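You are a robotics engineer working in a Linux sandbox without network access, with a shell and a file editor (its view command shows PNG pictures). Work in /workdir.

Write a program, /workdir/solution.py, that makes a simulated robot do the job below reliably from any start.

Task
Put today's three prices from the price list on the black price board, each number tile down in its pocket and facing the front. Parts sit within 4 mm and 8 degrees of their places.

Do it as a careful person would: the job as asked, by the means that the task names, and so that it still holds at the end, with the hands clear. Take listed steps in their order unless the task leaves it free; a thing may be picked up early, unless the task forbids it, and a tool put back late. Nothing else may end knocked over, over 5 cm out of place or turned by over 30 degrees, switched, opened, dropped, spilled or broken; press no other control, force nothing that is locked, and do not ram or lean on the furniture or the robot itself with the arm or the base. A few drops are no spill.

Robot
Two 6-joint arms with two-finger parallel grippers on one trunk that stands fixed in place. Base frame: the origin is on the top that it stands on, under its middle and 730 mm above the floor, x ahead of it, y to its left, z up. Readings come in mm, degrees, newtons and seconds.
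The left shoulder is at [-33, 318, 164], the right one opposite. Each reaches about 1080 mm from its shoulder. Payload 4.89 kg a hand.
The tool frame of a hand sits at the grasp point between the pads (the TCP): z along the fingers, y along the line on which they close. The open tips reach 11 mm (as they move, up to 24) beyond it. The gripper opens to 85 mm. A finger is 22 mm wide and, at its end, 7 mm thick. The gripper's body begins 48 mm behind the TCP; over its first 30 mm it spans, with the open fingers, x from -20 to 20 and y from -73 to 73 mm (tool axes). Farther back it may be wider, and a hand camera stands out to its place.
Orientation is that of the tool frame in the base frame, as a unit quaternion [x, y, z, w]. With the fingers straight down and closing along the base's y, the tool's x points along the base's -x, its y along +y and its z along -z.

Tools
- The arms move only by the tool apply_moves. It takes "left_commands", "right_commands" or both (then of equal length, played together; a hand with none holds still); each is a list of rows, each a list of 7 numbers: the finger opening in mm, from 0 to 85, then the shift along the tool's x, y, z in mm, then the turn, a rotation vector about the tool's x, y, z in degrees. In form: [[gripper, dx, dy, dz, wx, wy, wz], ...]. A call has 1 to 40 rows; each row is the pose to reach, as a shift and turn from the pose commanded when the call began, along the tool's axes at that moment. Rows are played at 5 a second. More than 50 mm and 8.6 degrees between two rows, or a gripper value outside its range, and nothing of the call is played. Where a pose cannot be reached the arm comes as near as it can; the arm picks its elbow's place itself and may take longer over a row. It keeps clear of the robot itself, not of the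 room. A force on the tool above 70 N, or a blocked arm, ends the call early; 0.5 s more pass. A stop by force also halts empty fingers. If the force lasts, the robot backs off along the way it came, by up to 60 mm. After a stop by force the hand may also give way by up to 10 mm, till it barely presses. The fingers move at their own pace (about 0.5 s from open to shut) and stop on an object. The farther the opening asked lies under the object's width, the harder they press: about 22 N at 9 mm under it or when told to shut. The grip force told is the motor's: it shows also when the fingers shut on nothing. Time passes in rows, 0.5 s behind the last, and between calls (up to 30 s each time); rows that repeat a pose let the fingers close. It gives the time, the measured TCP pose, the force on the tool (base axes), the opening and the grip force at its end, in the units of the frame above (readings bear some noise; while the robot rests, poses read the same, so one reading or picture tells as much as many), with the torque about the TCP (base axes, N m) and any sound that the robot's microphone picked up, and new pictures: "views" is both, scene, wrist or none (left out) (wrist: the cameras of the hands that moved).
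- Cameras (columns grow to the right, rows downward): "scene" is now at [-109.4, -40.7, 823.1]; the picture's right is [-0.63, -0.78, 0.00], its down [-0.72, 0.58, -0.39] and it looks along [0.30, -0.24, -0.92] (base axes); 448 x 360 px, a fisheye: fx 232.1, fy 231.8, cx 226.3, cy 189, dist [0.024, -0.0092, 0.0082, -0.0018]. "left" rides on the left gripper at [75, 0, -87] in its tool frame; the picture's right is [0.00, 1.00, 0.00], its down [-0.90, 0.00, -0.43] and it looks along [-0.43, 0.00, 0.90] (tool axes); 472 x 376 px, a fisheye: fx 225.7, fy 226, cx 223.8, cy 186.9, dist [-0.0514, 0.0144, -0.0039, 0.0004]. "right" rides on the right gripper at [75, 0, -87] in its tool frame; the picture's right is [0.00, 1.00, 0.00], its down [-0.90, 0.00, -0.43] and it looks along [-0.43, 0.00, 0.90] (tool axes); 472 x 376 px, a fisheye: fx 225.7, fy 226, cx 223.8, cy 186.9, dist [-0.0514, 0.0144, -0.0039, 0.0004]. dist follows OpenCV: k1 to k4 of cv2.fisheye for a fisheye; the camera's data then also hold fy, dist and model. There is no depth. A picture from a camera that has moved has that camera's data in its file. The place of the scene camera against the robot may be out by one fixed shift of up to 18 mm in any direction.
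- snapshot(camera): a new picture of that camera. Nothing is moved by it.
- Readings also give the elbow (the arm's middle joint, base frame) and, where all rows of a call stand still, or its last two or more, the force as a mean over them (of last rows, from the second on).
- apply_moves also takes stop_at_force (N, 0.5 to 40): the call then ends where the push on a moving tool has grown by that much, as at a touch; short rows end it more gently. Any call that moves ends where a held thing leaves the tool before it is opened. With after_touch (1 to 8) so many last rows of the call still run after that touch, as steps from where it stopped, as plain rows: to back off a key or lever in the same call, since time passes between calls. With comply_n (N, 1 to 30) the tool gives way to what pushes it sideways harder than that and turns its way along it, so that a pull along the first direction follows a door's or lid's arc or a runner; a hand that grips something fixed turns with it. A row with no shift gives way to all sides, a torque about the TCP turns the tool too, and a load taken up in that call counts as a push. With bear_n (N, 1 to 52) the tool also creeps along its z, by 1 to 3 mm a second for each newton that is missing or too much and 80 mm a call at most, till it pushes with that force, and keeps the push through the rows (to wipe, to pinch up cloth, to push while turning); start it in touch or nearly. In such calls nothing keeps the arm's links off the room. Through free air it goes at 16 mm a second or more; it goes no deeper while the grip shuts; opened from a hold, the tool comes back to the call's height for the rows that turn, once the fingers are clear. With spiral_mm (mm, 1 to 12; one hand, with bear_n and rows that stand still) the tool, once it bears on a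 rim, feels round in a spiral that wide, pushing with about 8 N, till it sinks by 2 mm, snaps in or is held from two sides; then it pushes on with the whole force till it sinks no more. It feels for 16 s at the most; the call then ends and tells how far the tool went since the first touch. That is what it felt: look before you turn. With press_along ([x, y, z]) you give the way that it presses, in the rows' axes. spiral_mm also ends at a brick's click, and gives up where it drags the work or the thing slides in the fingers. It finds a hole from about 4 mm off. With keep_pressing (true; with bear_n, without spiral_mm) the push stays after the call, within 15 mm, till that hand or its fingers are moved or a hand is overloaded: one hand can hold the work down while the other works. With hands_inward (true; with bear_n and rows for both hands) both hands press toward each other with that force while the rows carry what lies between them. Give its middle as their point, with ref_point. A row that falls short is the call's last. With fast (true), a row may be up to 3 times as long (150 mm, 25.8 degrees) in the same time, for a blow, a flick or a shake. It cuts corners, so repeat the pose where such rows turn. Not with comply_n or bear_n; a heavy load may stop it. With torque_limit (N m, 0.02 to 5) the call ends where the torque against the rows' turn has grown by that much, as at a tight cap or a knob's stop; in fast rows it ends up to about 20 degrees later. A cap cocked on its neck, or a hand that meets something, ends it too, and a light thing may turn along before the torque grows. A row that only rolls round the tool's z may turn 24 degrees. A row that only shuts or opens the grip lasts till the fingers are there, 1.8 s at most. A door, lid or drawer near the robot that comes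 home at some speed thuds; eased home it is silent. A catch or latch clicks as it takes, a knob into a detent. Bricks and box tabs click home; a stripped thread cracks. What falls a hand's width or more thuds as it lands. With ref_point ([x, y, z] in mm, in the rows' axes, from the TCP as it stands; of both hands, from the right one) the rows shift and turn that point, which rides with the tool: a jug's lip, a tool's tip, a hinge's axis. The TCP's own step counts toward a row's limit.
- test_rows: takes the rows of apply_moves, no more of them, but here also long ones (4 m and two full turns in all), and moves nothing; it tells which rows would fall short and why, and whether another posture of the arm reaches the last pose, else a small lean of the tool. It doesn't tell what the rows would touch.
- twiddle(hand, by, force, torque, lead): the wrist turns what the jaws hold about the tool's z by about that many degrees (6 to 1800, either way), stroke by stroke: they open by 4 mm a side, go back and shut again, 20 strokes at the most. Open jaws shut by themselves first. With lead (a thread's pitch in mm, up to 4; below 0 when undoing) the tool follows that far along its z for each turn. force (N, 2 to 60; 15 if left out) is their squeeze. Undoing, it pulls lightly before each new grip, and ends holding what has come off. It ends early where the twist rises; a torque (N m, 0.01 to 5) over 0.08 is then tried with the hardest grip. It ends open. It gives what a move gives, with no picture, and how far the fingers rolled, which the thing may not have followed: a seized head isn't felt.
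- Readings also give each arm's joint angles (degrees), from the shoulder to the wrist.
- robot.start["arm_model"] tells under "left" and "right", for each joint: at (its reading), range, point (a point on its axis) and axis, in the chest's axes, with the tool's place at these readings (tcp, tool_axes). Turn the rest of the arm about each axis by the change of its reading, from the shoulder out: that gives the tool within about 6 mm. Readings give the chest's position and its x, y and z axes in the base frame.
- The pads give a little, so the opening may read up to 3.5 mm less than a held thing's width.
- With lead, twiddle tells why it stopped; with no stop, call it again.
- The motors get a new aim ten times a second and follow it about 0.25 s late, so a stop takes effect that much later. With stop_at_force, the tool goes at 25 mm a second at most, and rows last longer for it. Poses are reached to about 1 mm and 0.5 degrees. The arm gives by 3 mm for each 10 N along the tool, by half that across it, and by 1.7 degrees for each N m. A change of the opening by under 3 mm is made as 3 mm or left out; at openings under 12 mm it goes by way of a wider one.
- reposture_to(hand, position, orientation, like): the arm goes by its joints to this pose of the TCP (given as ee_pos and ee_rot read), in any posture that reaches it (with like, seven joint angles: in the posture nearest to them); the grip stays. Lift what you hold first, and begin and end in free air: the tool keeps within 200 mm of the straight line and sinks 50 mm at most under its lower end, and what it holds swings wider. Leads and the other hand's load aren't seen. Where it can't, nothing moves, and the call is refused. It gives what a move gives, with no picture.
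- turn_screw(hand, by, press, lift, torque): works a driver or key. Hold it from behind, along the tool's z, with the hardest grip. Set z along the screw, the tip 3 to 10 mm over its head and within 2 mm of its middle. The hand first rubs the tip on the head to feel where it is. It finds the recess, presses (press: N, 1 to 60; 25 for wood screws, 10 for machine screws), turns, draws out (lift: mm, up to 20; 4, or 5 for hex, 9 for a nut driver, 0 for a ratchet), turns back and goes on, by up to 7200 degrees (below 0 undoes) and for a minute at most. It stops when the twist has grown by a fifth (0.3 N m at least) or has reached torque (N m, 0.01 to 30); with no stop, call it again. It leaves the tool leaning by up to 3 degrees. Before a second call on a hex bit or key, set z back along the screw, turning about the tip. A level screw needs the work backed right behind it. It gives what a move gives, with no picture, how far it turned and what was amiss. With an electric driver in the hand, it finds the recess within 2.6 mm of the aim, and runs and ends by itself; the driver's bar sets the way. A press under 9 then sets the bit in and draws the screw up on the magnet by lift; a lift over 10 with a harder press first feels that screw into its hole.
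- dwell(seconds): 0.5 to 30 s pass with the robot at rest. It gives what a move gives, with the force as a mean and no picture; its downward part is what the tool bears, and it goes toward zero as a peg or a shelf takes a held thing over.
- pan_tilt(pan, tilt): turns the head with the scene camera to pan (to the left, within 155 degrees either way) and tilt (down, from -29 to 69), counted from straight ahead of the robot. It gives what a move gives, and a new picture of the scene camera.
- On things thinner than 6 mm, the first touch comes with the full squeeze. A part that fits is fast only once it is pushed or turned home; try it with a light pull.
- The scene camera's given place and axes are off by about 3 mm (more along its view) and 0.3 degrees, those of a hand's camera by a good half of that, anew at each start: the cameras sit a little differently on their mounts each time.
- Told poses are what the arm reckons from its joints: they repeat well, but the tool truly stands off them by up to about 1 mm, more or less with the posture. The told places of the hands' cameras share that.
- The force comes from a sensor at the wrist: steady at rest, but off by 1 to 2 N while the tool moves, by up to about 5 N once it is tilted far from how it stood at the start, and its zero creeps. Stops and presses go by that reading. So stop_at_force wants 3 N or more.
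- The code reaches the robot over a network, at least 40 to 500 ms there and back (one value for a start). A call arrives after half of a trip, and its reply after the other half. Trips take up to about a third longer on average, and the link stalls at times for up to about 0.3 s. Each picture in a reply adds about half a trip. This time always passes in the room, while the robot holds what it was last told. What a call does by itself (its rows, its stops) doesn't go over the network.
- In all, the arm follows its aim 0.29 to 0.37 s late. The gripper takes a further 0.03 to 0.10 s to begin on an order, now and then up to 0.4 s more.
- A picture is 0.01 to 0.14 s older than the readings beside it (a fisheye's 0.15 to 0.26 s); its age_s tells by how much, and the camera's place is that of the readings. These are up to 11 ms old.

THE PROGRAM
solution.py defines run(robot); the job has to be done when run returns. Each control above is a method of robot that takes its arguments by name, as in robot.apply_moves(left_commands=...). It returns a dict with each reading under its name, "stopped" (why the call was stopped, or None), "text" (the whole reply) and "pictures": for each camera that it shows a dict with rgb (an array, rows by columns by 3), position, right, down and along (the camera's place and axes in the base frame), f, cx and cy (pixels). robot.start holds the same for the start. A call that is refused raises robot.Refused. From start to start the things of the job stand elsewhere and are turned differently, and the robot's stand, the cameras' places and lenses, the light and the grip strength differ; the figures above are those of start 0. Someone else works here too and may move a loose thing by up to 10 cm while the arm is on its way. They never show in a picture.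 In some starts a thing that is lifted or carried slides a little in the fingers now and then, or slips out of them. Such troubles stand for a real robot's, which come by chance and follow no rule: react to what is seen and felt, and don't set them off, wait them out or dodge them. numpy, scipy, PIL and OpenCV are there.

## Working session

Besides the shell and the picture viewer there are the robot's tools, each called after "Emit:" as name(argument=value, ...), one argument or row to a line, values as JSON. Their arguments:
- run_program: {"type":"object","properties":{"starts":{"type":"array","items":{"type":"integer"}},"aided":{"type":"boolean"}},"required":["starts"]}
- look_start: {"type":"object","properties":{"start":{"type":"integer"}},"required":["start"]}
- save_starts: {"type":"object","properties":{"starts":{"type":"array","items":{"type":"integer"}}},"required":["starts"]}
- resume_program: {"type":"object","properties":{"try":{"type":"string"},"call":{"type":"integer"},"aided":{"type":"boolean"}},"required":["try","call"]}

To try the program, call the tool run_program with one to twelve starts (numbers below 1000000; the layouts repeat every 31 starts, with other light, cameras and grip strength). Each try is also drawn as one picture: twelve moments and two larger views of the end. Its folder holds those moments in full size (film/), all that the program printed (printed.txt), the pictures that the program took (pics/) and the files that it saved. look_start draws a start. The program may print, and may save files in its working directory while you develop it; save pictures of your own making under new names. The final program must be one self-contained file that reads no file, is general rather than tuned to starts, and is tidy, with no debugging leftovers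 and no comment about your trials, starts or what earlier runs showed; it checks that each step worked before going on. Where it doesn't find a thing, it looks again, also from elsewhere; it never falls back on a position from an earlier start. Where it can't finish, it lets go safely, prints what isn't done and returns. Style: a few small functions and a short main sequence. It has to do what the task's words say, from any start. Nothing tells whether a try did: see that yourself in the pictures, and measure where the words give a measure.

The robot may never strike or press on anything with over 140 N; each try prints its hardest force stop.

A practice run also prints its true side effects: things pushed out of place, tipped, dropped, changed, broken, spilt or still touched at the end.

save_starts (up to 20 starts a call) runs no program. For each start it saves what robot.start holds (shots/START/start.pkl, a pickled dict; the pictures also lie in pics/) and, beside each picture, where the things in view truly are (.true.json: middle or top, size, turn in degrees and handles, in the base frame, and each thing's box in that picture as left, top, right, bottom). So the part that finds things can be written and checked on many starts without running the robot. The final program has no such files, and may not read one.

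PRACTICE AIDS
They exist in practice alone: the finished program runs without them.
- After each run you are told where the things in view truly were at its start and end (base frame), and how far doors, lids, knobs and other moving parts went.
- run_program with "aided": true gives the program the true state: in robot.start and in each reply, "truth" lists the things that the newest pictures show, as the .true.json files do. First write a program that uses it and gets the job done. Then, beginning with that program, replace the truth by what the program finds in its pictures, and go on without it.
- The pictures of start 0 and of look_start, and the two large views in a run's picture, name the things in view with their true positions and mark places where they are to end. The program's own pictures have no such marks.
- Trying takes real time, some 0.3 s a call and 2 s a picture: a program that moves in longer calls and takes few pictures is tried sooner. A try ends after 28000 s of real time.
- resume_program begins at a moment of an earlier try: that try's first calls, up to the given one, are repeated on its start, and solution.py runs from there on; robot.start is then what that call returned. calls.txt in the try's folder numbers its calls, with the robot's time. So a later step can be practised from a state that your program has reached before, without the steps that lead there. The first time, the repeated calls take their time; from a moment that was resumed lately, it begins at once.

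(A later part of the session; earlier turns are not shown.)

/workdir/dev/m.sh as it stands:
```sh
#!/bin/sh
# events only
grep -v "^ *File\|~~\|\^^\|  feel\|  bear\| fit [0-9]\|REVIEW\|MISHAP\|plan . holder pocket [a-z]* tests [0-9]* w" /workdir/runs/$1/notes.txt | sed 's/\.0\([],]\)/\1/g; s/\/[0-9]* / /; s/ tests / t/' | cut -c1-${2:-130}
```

```bash
cd /workdir; cat build.sh; ls; ls runs | tail -20; wc -l src/*; cat dev/k.sh
```

```text
#!/bin/sh
# usage: build.sh [extra dev files]
cd /workdir && cat src/geo.py src/things.py src/view.py src/read.py src/arm.py src/cell.py src/loose.py src/plan.py src/job.py "$@" > solution.py && python -c "import solution" && wc -l solution.py
build.sh
dev
pics
runs
shots
solution.py
src
start0
view
033_start355
033_start356
033_start357
033_start358
033_start359
033_start360
033_start374
033_start376
034_start361
034_start362
034_start363
034_start364
034_start366
034_start367
034_start368
034_start369
034_start371
034_start377
034_start382
034_start387
  195 src/arm.py
  202 src/cell.py
  110 src/geo.py
  269 src/job.py
  199 src/loose.py
  151 src/plan.py
   55 src/read.py
   39 src/things.py
  147 src/view.py
 1367 total
#!/bin/sh
# compact events
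/workdir/dev/m.sh $1 200 | grep -v "survey\|calib\|prices\|read holder True\|read board True [-0-9]*$\|END\|SHORT.*None$\|STANCE[01] .* NONE" | sed 's/FIT_TILE/FIT/; s/\(-\?[0-9]\.[0-9]\)[0-9]/\1/g; s/, / /g; s/ lift [12] to//; s/ area [0-9]*//; s/plan //' | awk '/TRUE|turned/{$1=""; printf " %s", $0; next}{printf "\n%s", $0}' | cut -c1-${2:-170}; echo
```

```bash
cd /workdir; ./build.sh dev/only8.py dev/harness.py; cat dev/only8.py; cat src/geo.py src/things.py src/view.py src/read.py
```

```text
1479 solution.py
def set_prices(cell):
    cell.survey(); take_stock(cell); cell.wanted = {(0, 2): 8}
    find_tile(cell, pose((148, -390, 16)))
    attempt(cell, fill, (0, 2), 8)
"""Sets the prices of the price list on the price board, tile by tile.

Lengths are in mm and angles in degrees. Poses are 4 x 4 matrices.
A thing's x points to its back, its y to its left and its z up.
"""
from contextlib import suppress
from functools import cache, partial
from itertools import chain, islice, pairwise, product

import cv2
import numpy as np
from numpy.linalg import inv, norm
from scipy.ndimage import gaussian_filter, uniform_filter
from scipy.spatial.transform import Rotation


class Unfinished(Exception):
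    """The job cannot be carried on."""


class Mishap(Exception):
    """A step went wrong. If a tile is astray, the argument is a pose near which it was last."""


# ---------------------------------------------------------------- geometry

GREEN, WOOD, WHITE, BLACK, YELLOW, PRINT = range(6)
UP = np.array([0., 0., 1.])


def pose(at=(0, 0, 0), **turns):
    """A shift, followed by turns about the named axes."""
    T = np.eye(4)
    T[:3, 3] = at
    for axis, angle in turns.items():
        T[:3, :3] = T[:3, :3] @ Rotation.from_euler(axis, angle, degrees=True).as_matrix()
    return T


def poses(vectors):
    """Poses from rows of a shift and a rotation vector."""
    vectors = np.array(vectors, float)
    T = np.tile(np.eye(4), (len(vectors), 1, 1))
    T[:, :3, 3] = vectors[:, :3]
    T[:, :3, :3] = Rotation.from_rotvec(vectors[:, 3:], degrees=True).as_matrix()
    return T


def vector(T):
    return np.r_[T[:3, 3], Rotation.from_matrix(T[:3, :3]).as_rotvec(degrees=True)]


def apart(A, B):
    """How far two poses lie apart, with a degree counted as a millimetre."""
    return norm(vector(inv(A) @ B))


def raised(T, rise):
    return pose(rise * UP) @ T


def apply(T, points):
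    return points @ T[..., :3, :3].swapaxes(-1, -2) + T[..., None, :3, 3]


def grid(*axes):
    return np.stack(np.meshgrid(*axes, indexing='ij'), -1).reshape(-1, len(axes))


def box(centre, size, paint=BLACK, **turns):
    return pose(centre, **turns), np.array(size) / 2, paint


def surface(boxes, spacing, edges=False):
    """Points all over the boxes, or only along their edges."""
    points = []
    for T, half, _ in boxes:
        unit = grid(*[np.linspace(-1, 1, int(2 * h / spacing) + 2) for h in half])
        points.append(apply(T, unit[(abs(unit) == 1).sum(1) > edges] * half))
    return np.concatenate(points)


def cast(boxes, eye, rays):
    """How far each ray goes till it meets a box or the table, and the paint there."""
    depth = eye[2] / np.maximum(-rays[:, 2], 1e-3)
    paint = np.full(len(rays), GREEN)
    for T, half, colour in boxes:
        to = T[:3, 3] - eye
        near = np.flatnonzero(rays @ to > (np.sqrt(to @ to - half @ half) if to @ to > half @ half else -np.inf))
        along = rays[near] @ T[:3, :3] + 1e-9
        middle, spread = to @ T[:3, :3] / along, half / abs(along)
        enter, leave = (middle - spread).max(1), (middle + spread).min(1)
        hit = (0 < enter) & (enter < leave) & (enter < depth[near])
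        depth[near[hit]], paint[near[hit]] = enter[hit], colour
    return depth, paint


def distance(boxes, points):
    """Distance of each point from the nearest box; zero inside one."""
    least, columns = np.full(len(points), np.inf), np.ascontiguousarray(points.T)
    for T, half, _ in boxes:
        out = abs(T[:3, :3].T @ (columns - T[:3, 3:])) - half[:, None]
        least = np.minimum(least, (np.maximum(out, 0) ** 2).sum(0))
    return np.sqrt(least)


def room(boxes, points, radii=0):
    """The least room between balls round the points and the boxes or the table."""
    gaps = distance(boxes, points.reshape(-1, 3)).reshape(points.shape[:-1])
    return (np.minimum(gaps, points[..., 2]) - radii).min()


# ---------------------------------------------------------------- the things

TILE = np.array([5., 32., 50.])
TILE_POINTS = surface([box((0, 0, 0), TILE)], 8)
TILE_CORE = grid([0], (-13.5, 0, 13.5), (-22.5, -7.5, 7.5, 22.5))
POCKETS = {(row, k): pose((50 * row, 40 * k, 33 + 36 * row))
           for row, count in enumerate((3, 4, 4)) for k in range(count)}
SLOTS = {(row, k): pose((55 * row, 45 * k, 32)) for row in (-1, 0, 1) for k in (-1, 0, 1)}
BOARD = [part for row in range(3) for part in (
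    box((12.5 + 50 * row, 129, 11 + 18 * row), (50, 310, 22 + 36 * row)),
    box((50 * row, 212.5, 39 + 36 * row), (5, 133, 36), YELLOW))]
BOARD += [part for T in POCKETS.values() for part in (
    box(T[:3, 3] - 11 * UP, (13, 39.5, .2), WHITE), box(T[:3, 3] - 11 * UP, (7.5, 34, .3)))]
LETTERING = box((-12.5, 129, 11), (1, 250, 16), WHITE)
HOLDER = [box((0, 0, 9), (150, 144, 18), WOOD)]
CARD = [box((0, 0, 134), (3, 420, 300), WHITE, y=27), box((-7, 0, 120), (4, 380, 150), PRINT, y=27),
        box((96, 0, 133), (3, 420, 272), WHITE, y=-12), box((28, 0, 1), (192, 420, 2), WHITE)]
PRICE_COLUMN = pose((-4.5, -125, 125), y=27)
STUCK = -1


class Thing:
    """Boxes at a pose, with places for tiles.

    digits holds the tiles that stand there: None till one is read, STUCK while there is no way to take it.
    """

    def __init__(self, parts, places, T, digits=()):
        self.parts, self.places, self.T, self.digits = parts, places, T, dict(digits)
        self.reviewed = self.drawn = False

    def place(self, key):
        return self.T @ self.places[key]

    def boxes(self, without=None):
        tiles = [(self.places[key], TILE / 2, WHITE) for key in self.digits if key != without]
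        return [(self.T @ T, half, paint) for T, half, paint in self.parts + tiles]


# ---------------------------------------------------------------- seeing

class Camera:
    """A fisheye camera at the place where it took a picture."""

    def __init__(self, picture, on_hand=True):
        self.camera, self.on_hand = picture, on_hand
        self.eye = np.array(picture['position'], float)
        self.axes = np.array([picture[key] for key in ('right', 'down', 'along')], float)

    def project(self, points):
        """Columns and rows of the points, and whether they are in the picture, clear of the hand."""
        c = self.camera
        x, y, z = np.moveaxis((points - self.eye) @ self.axes.T, -1, 0)
        radius = np.hypot(x, y) + 1e-9
        angle = np.arctan2(radius, z)
        scale = angle * np.polyval([*c['dist'][::-1], 1], angle ** 2) / radius
        u, v = c['f'] * x * scale + c['cx'], c['fy'] * y * scale + c['cy']
        rows, columns = c['rgb'].shape[:2]
        seen = (angle < 1.02) & (u > 0) & (u < columns - 1) & (v > 0) & (v < rows - 1)
        if self.on_hand:
            seen &= v - c['cy'] < np.clip(.7 * abs(u - c['cx']) - 25, 12, 50)
        return u * seen, v * seen, seen

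    def rays(self):
        """The direction in which each pixel looks, row by row."""
        c = self.camera
        v, u = grid(*map(np.arange, c['rgb'].shape[:2])).T
        x, y = (u - c['cx']) / c['f'], (v - c['cy']) / c['fy']
        angle = bent = np.hypot(x, y) + 1e-9
        for _ in range(5):
            angle = bent / np.polyval([*c['dist'][::-1], 1], angle ** 2)
        return np.c_[x * np.sin(angle) / bent, y * np.sin(angle) / bent, np.cos(angle)] @ self.axes

    def expects(self, boxes, points):
        """What should be seen in the direction of each point: its place and its paint."""
        rays = (points - self.eye) / norm(points - self.eye, axis=1, keepdims=True)
        depth, paint = cast(boxes, self.eye, rays)
        return self.eye + rays * depth[:, None], paint


class View(Camera):
    """A picture, balanced on the green of the table, whose pixels are sorted into paints."""

    def __init__(self, picture, on_hand=True):
        super().__init__(picture, on_hand)
        self.rgb = picture['rgb'].astype(np.float32) + 1
        smooth = cv2.GaussianBlur(self.rgb, (0, 0), 2).reshape(-1, 3)
        smooth = smooth[(smooth[:, 1] > smooth[:, 1].max() / 4) & (smooth[:, 2] > .6 * smooth[:, 1])]
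        greenness = smooth[:, 1] / smooth[:, ::2].max(1)
        self.rgb /= np.median(smooth[greenness >= np.percentile(greenness, 90)], 0)
        r, light, b = np.log(cv2.GaussianBlur(self.rgb, (0, 0), .6)).transpose(2, 0, 1)
        r, b = r - light, b - light
        paint = np.select([(b < -.4) & (r < .3), (r > .1) & (r < .6) & (b < np.clip(.4 * r - .11, -.05, -.01)),
                           r > .4, b - r > .4, (r + .7 * b < .08) & (light > -.9),
                           light - 7 * np.clip(b - .12, -.05, .06) < -.45],
                          [YELLOW, WOOD, WHITE, BLACK, GREEN, BLACK], WHITE)
        paints = np.eye(PRINT + 1, dtype=np.float32)[paint]
        ink = (b > .16) & (r > 0) & (cv2.dilate(light, np.ones((5, 5))) > np.maximum(light + .3, .1))
        paints[..., PRINT] = cv2.dilate(ink.astype(np.uint8), np.ones((9, 9)))
        self.paints = cv2.GaussianBlur(paints, (0, 0), .8)

    def shows(self, points, paint, unseen=0.):
        """How much the picture shows that paint at each point."""
        u, v, seen = self.project(points)
        return np.where(seen, self.paints[np.rint(v).astype(int), np.rint(u).astype(int), paint], unseen)

    def face(self, T, lefts, heights):
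        """The colours on the y-z plane of a pose, as seen squarely from its front."""
        points = apply(T, grid([0.], heights, lefts)[:, [0, 2, 1]]).reshape(len(heights), -1, 3)
        u, v, _ = self.project(points)
        return cv2.remap(self.rgb, u.astype(np.float32), v.astype(np.float32), cv2.INTER_LINEAR)


def climb(score, T, spread, rounds):
    """Improves a pose by ever smaller random nudges, each along a few of its axes."""
    random = np.random.default_rng(0)
    for k in range(rounds):
        nudges = random.normal(size=(50, 6)) * (random.random((50, 6)) < .6) * spread * .8 ** k
        options = T @ poses(np.r_[np.zeros((1, 6)), nudges])
        T = options[np.argmax(score(options))]
    return T


def likeness(view, thing, others, count):
    """A function that tells, from 0 to 1, how well poses of the thing agree with the view."""
    random = np.random.default_rng(0)
    boxes = thing.boxes()
    aims = np.concatenate([apply(T, random.uniform(-1, 1, (count // len(boxes), 3)) * (half + 2 + half.max() / 6))
                           for T, half, _ in boxes])
    points, paint = view.expects(boxes + others, aims)
    keep = view.project(points)[2] & (distance(others, points) > .1) & (distance(boxes, points) < 70)
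    points, paint = apply(inv(thing.T), points[keep]), paint[keep]
    members = paint[:, None] == np.arange(PRINT + 1)
    counts = members.sum(0)
    weights = np.sqrt(counts) / max(np.sqrt(counts).sum(), 1)

    def score(options):
        agreement = view.shows(apply(options, points), paint, .3) @ members / np.maximum(counts, 1)
        return np.exp(np.log(.05 + .95 * agreement) @ weights) * (len(points) > count / 10)
    return score


def fit(view, thing, others, leeway=(1, 1, 0, 0, 0, .6)):
    """Moves the thing's model onto what the view shows; gives the likeness."""
    for size in (9, 4, 2):
        score = likeness(view, thing, others, 4000)
        thing.T = climb(score, thing.T, size * np.array(leeway), 11)
    return score(thing.T[None])[0]


def seeming_rise(view, thing, others):
    """How far above the table the view makes the thing seem to stand."""
    twin = Thing(thing.parts, thing.places, thing.T, thing.digits)
    fit(view, twin, others, leeway=(1, 1, .7, 0, 0, .6))
    return twin.T[2, 3]


def stray_wood(view, thing, others):
    """The share of wood that the view shows on the bare table round the thing, or lacks on it."""
    points = apply(thing.T, grid(*[np.arange(-130, 131, 5)] * 2, [9]))
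    paint = view.expects(thing.boxes() + others, points)[1]
    wood = points[(paint == WOOD) & view.project(points)[2]]
    return (view.shows(points[paint == GREEN], WOOD).sum() + view.shows(wood, GREEN).sum()) / max(len(wood), 1)


def search(view, thing, others, spots, most_turn):
    """Tries the thing on all free spots, turned either way from how it stands; gives the best likeness."""
    score = likeness(view, thing, [], 250)
    spots = spots[distance(others, spots) > 30]
    turns = vector(thing.T)[5] + np.arange(-most_turn, most_turn + 1, 10)
    turned = [poses(np.c_[spots, np.tile((0, 0, turn), (len(spots), 1))]) for turn in turns]
    firsts = np.array([options[np.argmax(score(options))] for options in turned])
    found = []
    for thing.T in firsts[np.argsort(-score(firsts))[:4]]:
        found.append((fit(view, thing, others) * (distance(others, thing.T[None, :3, 3])[0] > 30), thing.T))
    best, thing.T = max(found, key=lambda pair: pair[0])
    return best


def wall_behind(view):
    """A box for the wall, which stands where the green of the table ends, with a margin."""
    ahead = np.arange(1000, 250, -5.)
    green = view.shows(grid(ahead, np.arange(-600, 600, 10), [0]), GREEN).reshape(len(ahead), -1).mean(1)
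    return box((ahead[np.argmax(green > green.max() / 3)] + 30, 0, 500), (100, 3000, 1000), WHITE)


# ---------------------------------------------------------------- reading digits

FONT = """
..+##+.. ...+#+.. .+####+. .+####+. ...+##+. .######. .+####+. +######+ .+####+. .+####+.
.######. ..+###.. .######. .######. ..+####. +######. .######. +######+ .######. .######.
+##++##+ ..####.. +##++##+ +##++##. ..+####. +##+++.. +##++##+ .+++###+ +##++##+ +##++##+
+##++##+ ..+###.. +##..##+ .++.+##+ ..#####. +##..... +##..++. ....###. +##++##+ +##++##+
+##..##+ ...+##.. +##..##+ ....+##. ..#++##. +#####+. +##..... ....##+. +##++##+ +##..##+
+##..##+ ...+##.. ....+##+ ...+###. .+#++##. +######. +##+++.. ...+##+. .######. +##++##+
+##..##+ ...+##.. ....###. ...+###. .##.+##. .##++##+ +######. ...###.. .######. +######+
+##..##+ ...+##.. ...+##+. ....###. .##.+##. .+..+##+ +######+ ..+##+.. +##++##+ .######+
+##..##+ ...+##.. ...##+.. ....+##+ +##.+##. .....##+ +##++##+ ..###... +##++##+ ..+++##+
+##..##+ ...+##.. ..###... +++..##+ +##+###+ +#+..##+ +##..##+ ..###... +##..##+ .....##+
+##++##+ ...+##.. .+##+... +##..##+ +######+ +##.+##+ +##++##+ .+##+... +##..##+ .++..##+
+##++##+ ...+##.. .###+... +##++##. .+++###+ +##++##+ +##++##+ .+##+... +##++##+ +##++##+
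.######. ...+##.. +######. .######. ....+##. +######. .######. .###+... .######. .######.
..+##+.. ...+#+.. +######. .+####+. ....+#+. .+####+. .+####+. .+##.... .+####+. .+####+.
"""
FONT_INK = np.array([['.+#'.find(c) for c in line + ' '] for line in FONT.strip().split('\n')])
GLYPHS = [cv2.GaussianBlur(np.pad(np.kron(glyph[:, :8], np.ones((2, 2))), 3), (0, 0), 1).astype(np.float32)
          for glyph in np.hsplit(FONT_INK, 10)]


def digit_in(ink, least):
    """The digit, 28 pixels high, that clearly fits best somewhere in a picture of ink, or None."""
    scores = [cv2.matchTemplate(ink, glyph, cv2.TM_CCOEFF_NORMED).max() for glyph in GLYPHS]
    second, best = np.sort(scores)[-2:]
    return int(np.argmax(scores)) if best > max(least, second + .025) else None


def read_tile(view, T, play=4.5):
    """The digit of a tile that the view shows within so many mm of that pose, and not too slantwise, or None."""
    front = T @ pose((-TILE[0] / 2, 0, 6.5))
    along, across, _ = (front[:3, 3] - view.eye) @ front[:3, :3] / norm(front[:3, 3] - view.eye)
    if along < .31 or abs(across) > .75:
        return None
    face = view.face(front, np.arange(10.5 + play, -11 - play, -1), np.arange(16.5 + play, -17 - play, -1))
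    return digit_in(1 - face[..., 1] / face[..., 0], .87)


def read_list(view, card):
    """The digits of the list, keyed like the pockets: by the line from below and the place from the right."""
    red = view.face(card.T @ PRICE_COLUMN, np.arange(95, -95, -1.), np.arange(100, -100, -1.))[..., 0]
    ink = 1 - red / cv2.morphologyEx(red, cv2.MORPH_CLOSE, np.ones((15, 15)))
    blots = cv2.connectedComponentsWithStats((ink > .5).astype(np.uint8))[2][1:, :4].tolist()
    lines = {}
    for x, y, w, h in sorted((blot for blot in blots if max(blot[2], 24) < blot[3] < 50), reverse=True):
        line = lines.setdefault(next((top for top in lines if abs(top - y) < 20), y), [])
        if not line or line[-1][0] - x - w < .28 * h:
            cut = cv2.getRectSubPix(ink, (round(1.15 * h), round(1.35 * h)), (x + w / 2 - .5, y + h / 2 - .5))
            line.append((x, digit_in(cv2.resize(cut, (25, 38)), .7)))
    return {(row, k): digit for row, top in enumerate(sorted(lines, reverse=True))
            for k, (_, digit) in enumerate(lines[top])}
```

```bash
cd /workdir; cat src/arm.py src/cell.py
```

```text
# ---------------------------------------------------------------- an arm

DOWN = pose(y=180)
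HOVER = 70
TRAVEL_GAP = 12
NARROW = 18
MOST_SLIDE = 25
MOST_TWIST = 160
SHOULDER_RADIUS, WRIST_RADIUS = 85, 55


def reach_of_tips(opening):
    return 24 - 13 * (opening / 85) ** 2.7


@cache
def hand_shape(opening):
    """Points on the fingers, the linkage, the body and the camera, in the tool frame."""
    tip, gap = reach_of_tips(opening), opening / 2
    fingers = [box((0, side * (gap + thick / 2), tip - back), (22, thick, long))
               for side in (-1, 1) for thick, back, long in ((7, 2.5, 5), (14, 22, 34))]
    links = [part for side in (-1, 1) for part in (
        box((0, side * (gap + 18), tip - 46), (34, 36, 18)), box((0, side * (gap / 2 + 32), -40), (42, 54, 18)))]
    body = [box((0, 0, -64), (48, 150, 36)), box((20, 0, -102), (156, 92, 50))]
    return np.r_[surface(fingers, 7), surface(links, 13), surface(body, 18), surface(body, 5, edges=True)]


def backed(T, way):
    return T @ pose(-way * UP)


def coming(T):
    """Poses that the tool passes as it comes to T along its fingers."""
    return [backed(T, way) for way in (0, 20, 45, HOVER)]


def slant(T):
    """Angle between a tool pose's fingers and straight down."""
    return np.degrees(np.arccos(np.clip(-T[2, 2], -1, 1)))


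class Arm:
    """One arm. It moves on arcs round its base, with the wrist's roll kept within its range."""

    def __init__(self, robot, name):
        self.robot, self.name, self.reply = robot, name, robot.start
        self.opening, self.holding = NARROW, False
        self.base = np.array(robot.start['arm_model'][name]['point'][0]) * (1, 1, 0)
        self.side = np.sign(self.base[1])
        self.first_tool, self.first_camera = self.tool(), Camera(robot.start['pictures'][name])
        self.mount = apply(inv(self.first_tool), self.first_camera.eye[None])[0]
        self.camera_error, self.tried = np.zeros(3), []

    def reading(self, key):
        return self.reply[f'{self.name}_{key}']

    def tool(self):
        T = pose(self.reading('ee_pos'))
        T[:3, :3] = Rotation.from_quat(self.reading('ee_rot')).as_matrix()
        return T

    def polar(self, T):
        """Radius, bearing and height about the base, and the turn away from the easiest wrist."""
        x, y, z = T[:3, 3] - self.base
        bearing = np.degrees(np.arctan2(y, x))
        return np.r_[np.hypot(x, y), bearing, z, vector(pose(z=-bearing - 20 * self.side) @ T @ DOWN)[3:]]

    def twist(self, T):
        return norm(self.polar(T)[3:])

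    def cartesian(self, radius, bearing, height, *turn):
        upright = pose(self.base, z=bearing) @ pose((radius, 0, height), z=20 * self.side)
        return upright @ poses([(0, 0, 0, *(turn or (0, 0, 0)))])[0] @ DOWN

    def path(self, stops, step=40):
        """Poses from the first stop through the others, at most a step and 8 degrees apart."""
        path = []
        for a, b in pairwise(map(self.polar, stops)):
            d = b - a
            length = norm([d[0], np.radians(d[1]) * max(a[0], b[0]), d[2]])
            count = int(max(length / step, (abs(d[1]) + norm(d[3:])) / 8)) + 1
            path += [self.cartesian(*(a + d * k / count)) for k in range(1, count + 1)]
        return path

    def joints(self, T):
        """The middles of balls that hold the shoulder and the wrist's joints with the tool at T."""
        centre, offset = backed(T, 242)[:3, 3], -134 * self.side
        x, y, _ = centre - self.base
        heading = np.arctan2(y, x) - np.arcsin(np.clip(offset / np.hypot(x, y), -1, 1))
        across = np.array([-np.sin(heading), np.cos(heading), 0])
        inward = np.cross(across, T[:3, 2])
        row = centre + 100 * inward / norm(inward) - np.outer((0, .5, 1, 1.3), offset * across)
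        return np.r_[[self.base + 164 * UP - 138 * self.side * across, centre, centre + 75 * T[:3, 2]], row]

    def room(self, boxes, path, shape):
        """The least room that a shape in the tool frame and the arm's joints have along the poses.

        The shoulder cannot be far off its place, so its room counts fourfold.
        """
        joints = np.array([*map(self.joints, path)])
        return min(room(boxes, apply(np.array(path), shape)), room(boxes, joints[:, 1:], WRIST_RADIUS),
                   4 * room(boxes, joints[:, 0], SHOULDER_RADIUS))

    def has_tried(self, T):
        """Whether the tool was at this pose in vain before."""
        return any(apart(T, other) < 4 for other in self.tried)

    def aloft(self, T):
        radius, bearing, height, _, _, roll = self.polar(T)
        return self.cartesian(np.clip(radius, 380, 700), bearing, max(height, 380), 0, 0, roll)

    def route(self, boxes, shape, start, goal, before=(), after=(), floor=0, spare=0):
        """Stops on a way that is clear, with height to spare, and in reach like those before and after it, or None."""
        if any(self.twist(T) > MOST_TWIST for T in after):
            return None
        gap = max(min(TRAVEL_GAP, self.room(boxes, [start, goal], shape)) - 1, 0)
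        ends = ([raised(T, max(floor + height - T[2, 3], 0)) for T in (start, goal)] for height in range(90, 400, 40))
        clear = (pair for pair in ends if self.room(boxes, self.path([start, *pair, goal], 20), shape) > gap)
        low = [[raised(T, spare) for T in pair] for pair in islice(clear, 1)]
        for pair in low + [[self.aloft(start), self.aloft(goal)]]:
            if (self.room(boxes, self.path([start, *pair, goal], 20), shape) > gap
                    and self.reaches([*before, *pair, goal, *after])):
                return [*pair, goal]
        return None

    def detour(self, boxes, shape, goal):
        """Stops on a way that begins with a step aside, or None."""
        start = self.tool()
        for shift in sorted(grid(*[(-120, -50, 0, 50, 120)] * 2, [40]), key=norm):
            aside = pose(shift) @ start
            if (self.room(boxes, self.path([start, aside], 15), shape) > 1
                    and (stops := self.route(boxes, shape, aside, goal, before=[aside]))):
                return [aside, *stops]
        return None

    def rows(self, path):
        """The commands for the poses, with turns that run on past 180 degrees."""
        rows = [vector(inv(self.tool()) @ T) for T in path]
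        for last, row in pairwise(rows):
            if norm(row[3:] - last[3:]) > 180:
                row[3:] *= 1 - 360 / norm(row[3:])
        return {f'{self.name}_commands': [[self.opening, *row.tolist()] for row in rows]}

    def reaches(self, stops):
        legs = [self.path(leg) for leg in pairwise([self.tool(), *stops])]
        every = sum(map(len, legs)) // (40 - len(legs)) + 1
        rows = [T for leg in legs for T in leg[::-every][::-1]]
        try:
            return 'short' not in self.robot.test_rows(**self.rows(rows))['text']
        except self.robot.Refused:
            return False

    def play(self, path, **options):
        """Plays the poses in one call; tells whether it ran to its end. What is held must stay in the fingers."""
        self.reply = self.robot.apply_moves(**self.rows(path), **options)
        if self.holding and self.reading('opening') < self.opening + 2:
            self.opening, self.holding = max(self.opening, NARROW), False
            raise Mishap(self.tool())
        return not self.reply['stopped']

    def move(self, *stops, step=40):
        """Goes from stop to stop; tells whether it arrived."""
        for stop in stops:
            for _ in range(6):
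                if apart(self.tool(), stop) < 4:
                    break
                path = self.path([self.tool(), stop], step)[:18]
                if not self.play(path + path[-1:] * 2) or apart(self.tool(), path[-1]) > 15:
                    return False
            else:
                return False
        return True

    def feel(self, goal, step):
        """Goes slowly toward the goal till it touches something; gives the way that is left."""
        self.play(self.path([self.tool(), goal], step), stop_at_force=4)
        return norm((self.tool() - goal)[:3, 3])

    def press(self, path, force, **options):
        """Plays the poses while it bears straight down with the force."""
        self.play(path, bear_n=force, press_along=(-self.tool()[2, :3]).tolist(), **options)

    def grip(self, opening, holding=False):
        self.opening, self.holding = opening, holding
        self.reply = self.robot.apply_moves(**self.rows([self.tool()] * 4))

    def sees(self, T, points):
        """Whether the hand's camera would have all the points in view with the tool at T."""
        return self.first_camera.project(apply(self.first_tool @ inv(T), points))[2].all()

    def view(self):
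        picture = self.robot.snapshot(camera=self.name)['pictures'][self.name]
        return View({**picture, 'position': picture['position'] + self.tool()[:3, :3] @ self.camera_error})


# ---------------------------------------------------------------- the robot among the things

SPOTS = grid(np.arange(0, 680, 15.), np.arange(-720, 450, 15.), [0.])
FRONT_VIEWS = [(away, azimuth, 48) for away in (210, 280) for azimuth in (0, -30, 30, -55, 55)]
STEEP_VIEWS = [(away, azimuth, 64) for away in (150, 200) for azimuth in (0, -40, 40)]


class Cell:
    """The two arms, of which one at most is over the table, and what is known of the things."""

    def __init__(self, robot):
        self.robot, self.things, self.walls, self.arm = robot, [], [], None
        self.arms, self.drags_left, self.wanted = [Arm(robot, 'left'), Arm(robot, 'right')], 10, {}

    def boxes(self, without=None):
        return self.walls + [part for thing in self.things if thing is not without for part in thing.boxes()]

    def sources(self, digit):
        """The things and places to take a digit from: loose tiles first, unread ones last."""
        options = [(thing, key) for thing in self.things if thing is not self.board
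                   for key, shown in thing.digits.items() if shown in (digit, None)]
        return sorted(options, key=lambda pair: (pair[0] in self.holders, pair[0].digits[pair[1]] is None, pair[1]))

    def remoteness(self, digit):
        base = (self.arm or self.arms[0]).base
        return [norm(thing.T[:3, 3] - base) * (thing in self.holders) for thing, _ in self.sources(digit)]

    def forget(self, thing, key):
        del thing.digits[key]
        if not thing.parts:
            self.things.remove(thing)

    def go(self, goal, load=None):
        """Takes the working hand to the goal, by a higher way if it is stopped. load is its shape with a tile."""
        arm = self.arm
        shape, spare = (hand_shape(arm.opening), 0) if load is None else (load, MOST_SLIDE)
        for floor in (0, 120, 240):
            stops = (arm.route(self.boxes(), shape, arm.tool(), goal, floor=floor, spare=spare)
                     or arm.detour(self.boxes(), shape, goal))
            if stops and arm.move(*stops):
                return
            arm.move(backed(arm.tool(), 30), step=15)
        raise Unfinished(f'the {arm.name} arm finds no free way')

    def use(self, arm):
        """Swings the working arm out of the way and this one, if any, in."""
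        if arm is self.arm:
            return
        if self.arm:
            self.go(self.arm.cartesian(380, -10, 450) if self.arm.side > 0 else self.arm.cartesian(290, 10, 560))
        for swinging, place in ((self.arm, (270, 157, 600)), (arm, (290, 10, 560))):
            if swinging and swinging.side < 0 and not swinging.move(swinging.cartesian(*place)):
                raise Unfinished('the right arm is blocked')
        self.arm = arm

    def arms_for(self, point):
        """Brings in the arms that may reach the point one after the other, the likelier first."""
        for arm in sorted(self.arms, key=lambda arm: norm(point - arm.base) - 250 * (arm is self.arm)):
            if norm(point - arm.base) < 900:
                self.use(arm)
                yield arm

    def view_from(self, options):
        """A view from the first of a few tool poses that the working arm can take and leave again, or None."""
        arm, boxes, shape = self.arm, self.boxes(), hand_shape(self.arm.opening)
        for T in islice((T for T in options if arm.room(boxes, [T], shape) > 2 * TRAVEL_GAP), 4):
            stops = arm.route(boxes, shape, arm.tool(), T, after=[T, arm.aloft(T)])
            if stops:
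                return arm.view() if arm.move(*stops) else None
        return None

    def look(self, points, eye):
        """A view of the points from the eye's place, or None."""
        arm = self.arm
        x, y, _ = points.mean(0) - eye
        aimed, now = pose(eye, z=np.degrees(np.arctan2(y, x))), arm.polar(arm.tool())
        options = [aimed @ pose(y=-tilt, z=turn) @ DOWN @ pose(-arm.mount)
                   for tilt in (0, 25, 50) for turn in range(0, 360, 45)]
        options = [T for T in options if arm.sees(T, points)]
        return self.view_from(sorted(options, key=lambda T: 2 * slant(T) + norm((arm.polar(T) - now)[3:])))

    def views(self, T, points, angles):
        """Views of the points from round about them: each by distance, azimuth from T's front and elevation."""
        middle = points.mean(0)
        for _ in self.arms_for(middle):
            for away, azimuth, elevation in angles:
                view = self.look(points, middle - away * (T @ pose(z=azimuth, y=elevation))[:3, 0])
                if view:
                    yield view

    def refit(self, view, thing):
        """Corrects the thing's pose by the view; tells whether the view shows it well enough for that."""
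        before, others = thing.T, self.boxes(thing)
        if (fit(view, thing, others) < .6 or apart(before, thing.T) > 45
                or thing in self.holders and stray_wood(view, thing, others) > .15):
            thing.T = before
            return False
        thing.reviewed = False
        return True

    def calibrate(self, arm):
        """Looks down on the pockets with the wrist rolled four ways, to place both them and the hand's camera."""
        self.use(arm)
        board, middle = self.board, pose((50, 60, 0))
        options = [board.T @ middle @ pose(190 * UP, z=roll) @ DOWN @ pose((-40, 0, 0)) for roll in range(0, 360, 90)]
        arm.camera_error = np.zeros(3)
        shots = [(T, view) for T in sorted(options, key=lambda T: arm.polar(T)[5])
                 if (view := self.view_from([T])) and self.refit(view, board)]
        if not shots:
            raise Unfinished(f'the {arm.name} hand cannot see the pockets')
        found, rise = [], np.median([seeming_rise(view, board, self.boxes(board)) for _, view in shots])
        for _, view in shots:
            view.eye -= rise * UP
            self.refit(view, board)
            found.append(vector(board.T @ middle))
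        equations = [np.c_[np.eye(2), -T[:2, :2]] for T, _ in shots] + [.3 * np.eye(4)[2:]]
        x, y, *error = np.linalg.lstsq(np.vstack(equations), np.r_[np.array(found)[:, :2].ravel(), 0, 0])[0]
        arm.camera_error, board.T = np.r_[error, rise], pose((x, y, 0), z=np.median(found, 0)[5]) @ inv(middle)

    def overview(self, pan=0):
        self.use(None)
        return View(self.robot.pan_tilt(pan=pan, tilt=66)['pictures']['scene'], on_hand=False)

    def survey(self):
        """Finds the board, the tile holders and the price list from above."""
        for self.arm in self.arms:
            self.use(None)
        for pan in (0, -20, 20):
            self.scene, self.things = self.overview(pan), []
            self.walls = [wall_behind(self.scene)]
            for parts, places, least in ((BOARD, POCKETS, .45), *[(HOLDER, SLOTS, .45)] * 2, (CARD, {}, .6)):
                thing = Thing(parts, places, pose((300, -130, 0)), dict.fromkeys(places if parts is HOLDER else ()))
                if search(self.scene, thing, self.boxes(), SPOTS, 60) > least:
                    self.things.append(thing)
            if len(self.things) == 4:
                self.board, *self.holders, self.card = self.things
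                self.first_scene = self.scene
                return
        raise Unfinished('the board, the two tile holders and the price list were not all found')

    def review(self):
        """Looks from above again and follows what has been moved. A shift that most things share is the camera's."""
        self.scene = self.overview()
        twins = {thing: Thing(thing.parts, {}, thing.T) for thing in (self.board, *self.holders, self.card)}
        for thing, twin in twins.items():
            fit(self.scene, twin, self.boxes(thing))
        error = np.median([(thing.T - twin.T)[:3, 3] for thing, twin in twins.items()], 0)
        for view in (self.scene, self.first_scene):
            view.eye = view.camera['position'] + error
        for thing in (*self.holders, self.card):
            others, twin = self.boxes(thing), Thing(thing.parts, {}, thing.T)
            to_beat = max(likeness(self.scene, twin, others, 4000)(thing.T[None])[0] + .05, .45)
            near = SPOTS[norm(SPOTS - thing.T[:3, 3], axis=1) < 160]
            if search(self.scene, twin, others, near, 30) > to_beat and apart(twin.T, thing.T) > 20:
                thing.T = twin.T
            thing.reviewed = True

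    def read_prices(self):
        """The digit that each pocket is to show."""
        for _ in range(3):
            points = apply(self.card.T @ PRICE_COLUMN, grid([0], [-80, 90], [-95, 90]))
            for view in islice(self.views(self.card.T, points, list(product((260, 330), (0, -20, 20), (47, 62)))), 4):
                self.refit(view, self.card)
                digits = read_list(view, self.card)
                if digits.keys() == POCKETS.keys() and None not in digits.values():
                    return digits
            self.review()
        raise Unfinished('the price list could not be read')

    def read_tiles(self, thing, keys, angles=FRONT_VIEWS, most=5):
        """Notes the digit at each of these places, or that it is empty; tells whether it saw the thing."""
        seen, unread, upper = False, set(keys), grid(range(-4, 5, 2), (-9, 0, 9), (15, 20, 25))
        points = np.concatenate([apply(thing.place(key), grid([0], [-16, 16], [0, 25])) for key in keys])
        for view in islice(self.views(thing.T, points, angles), most):
            if thing is not self.board and not self.refit(view, thing):
                continue
            seen = True
            for key in list(unread):
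                digit = read_tile(view, thing.place(key), 2.5 if thing is self.board else 4.5)
                if digit is not None:
                    thing.digits[key] = digit
                elif sum(view.shows(apply(thing.place(key), upper), paint).mean() for paint in (WOOD, GREEN)) > .8:
                    thing.digits.pop(key, None)
                else:
                    continue
                unread.remove(key)
            if not unread:
                break
        return seen

    def read_holder(self, holder):
        keys = [key for key in SLOTS if distance(self.boxes(holder), holder.place(key)[None, :3, 3])[0] > 0]
        holder.digits.update({key: None for key, digit in holder.digits.items() if digit == STUCK})
        for _ in range(3):
            if self.read_tiles(holder, keys):
                for key in [key for key, digit in holder.digits.items() if digit is None]:
                    self.read_tiles(holder, [key], STEEP_VIEWS, 2)
                return
            self.review()
        raise Unfinished('a tile holder could not be seen from near by')
```

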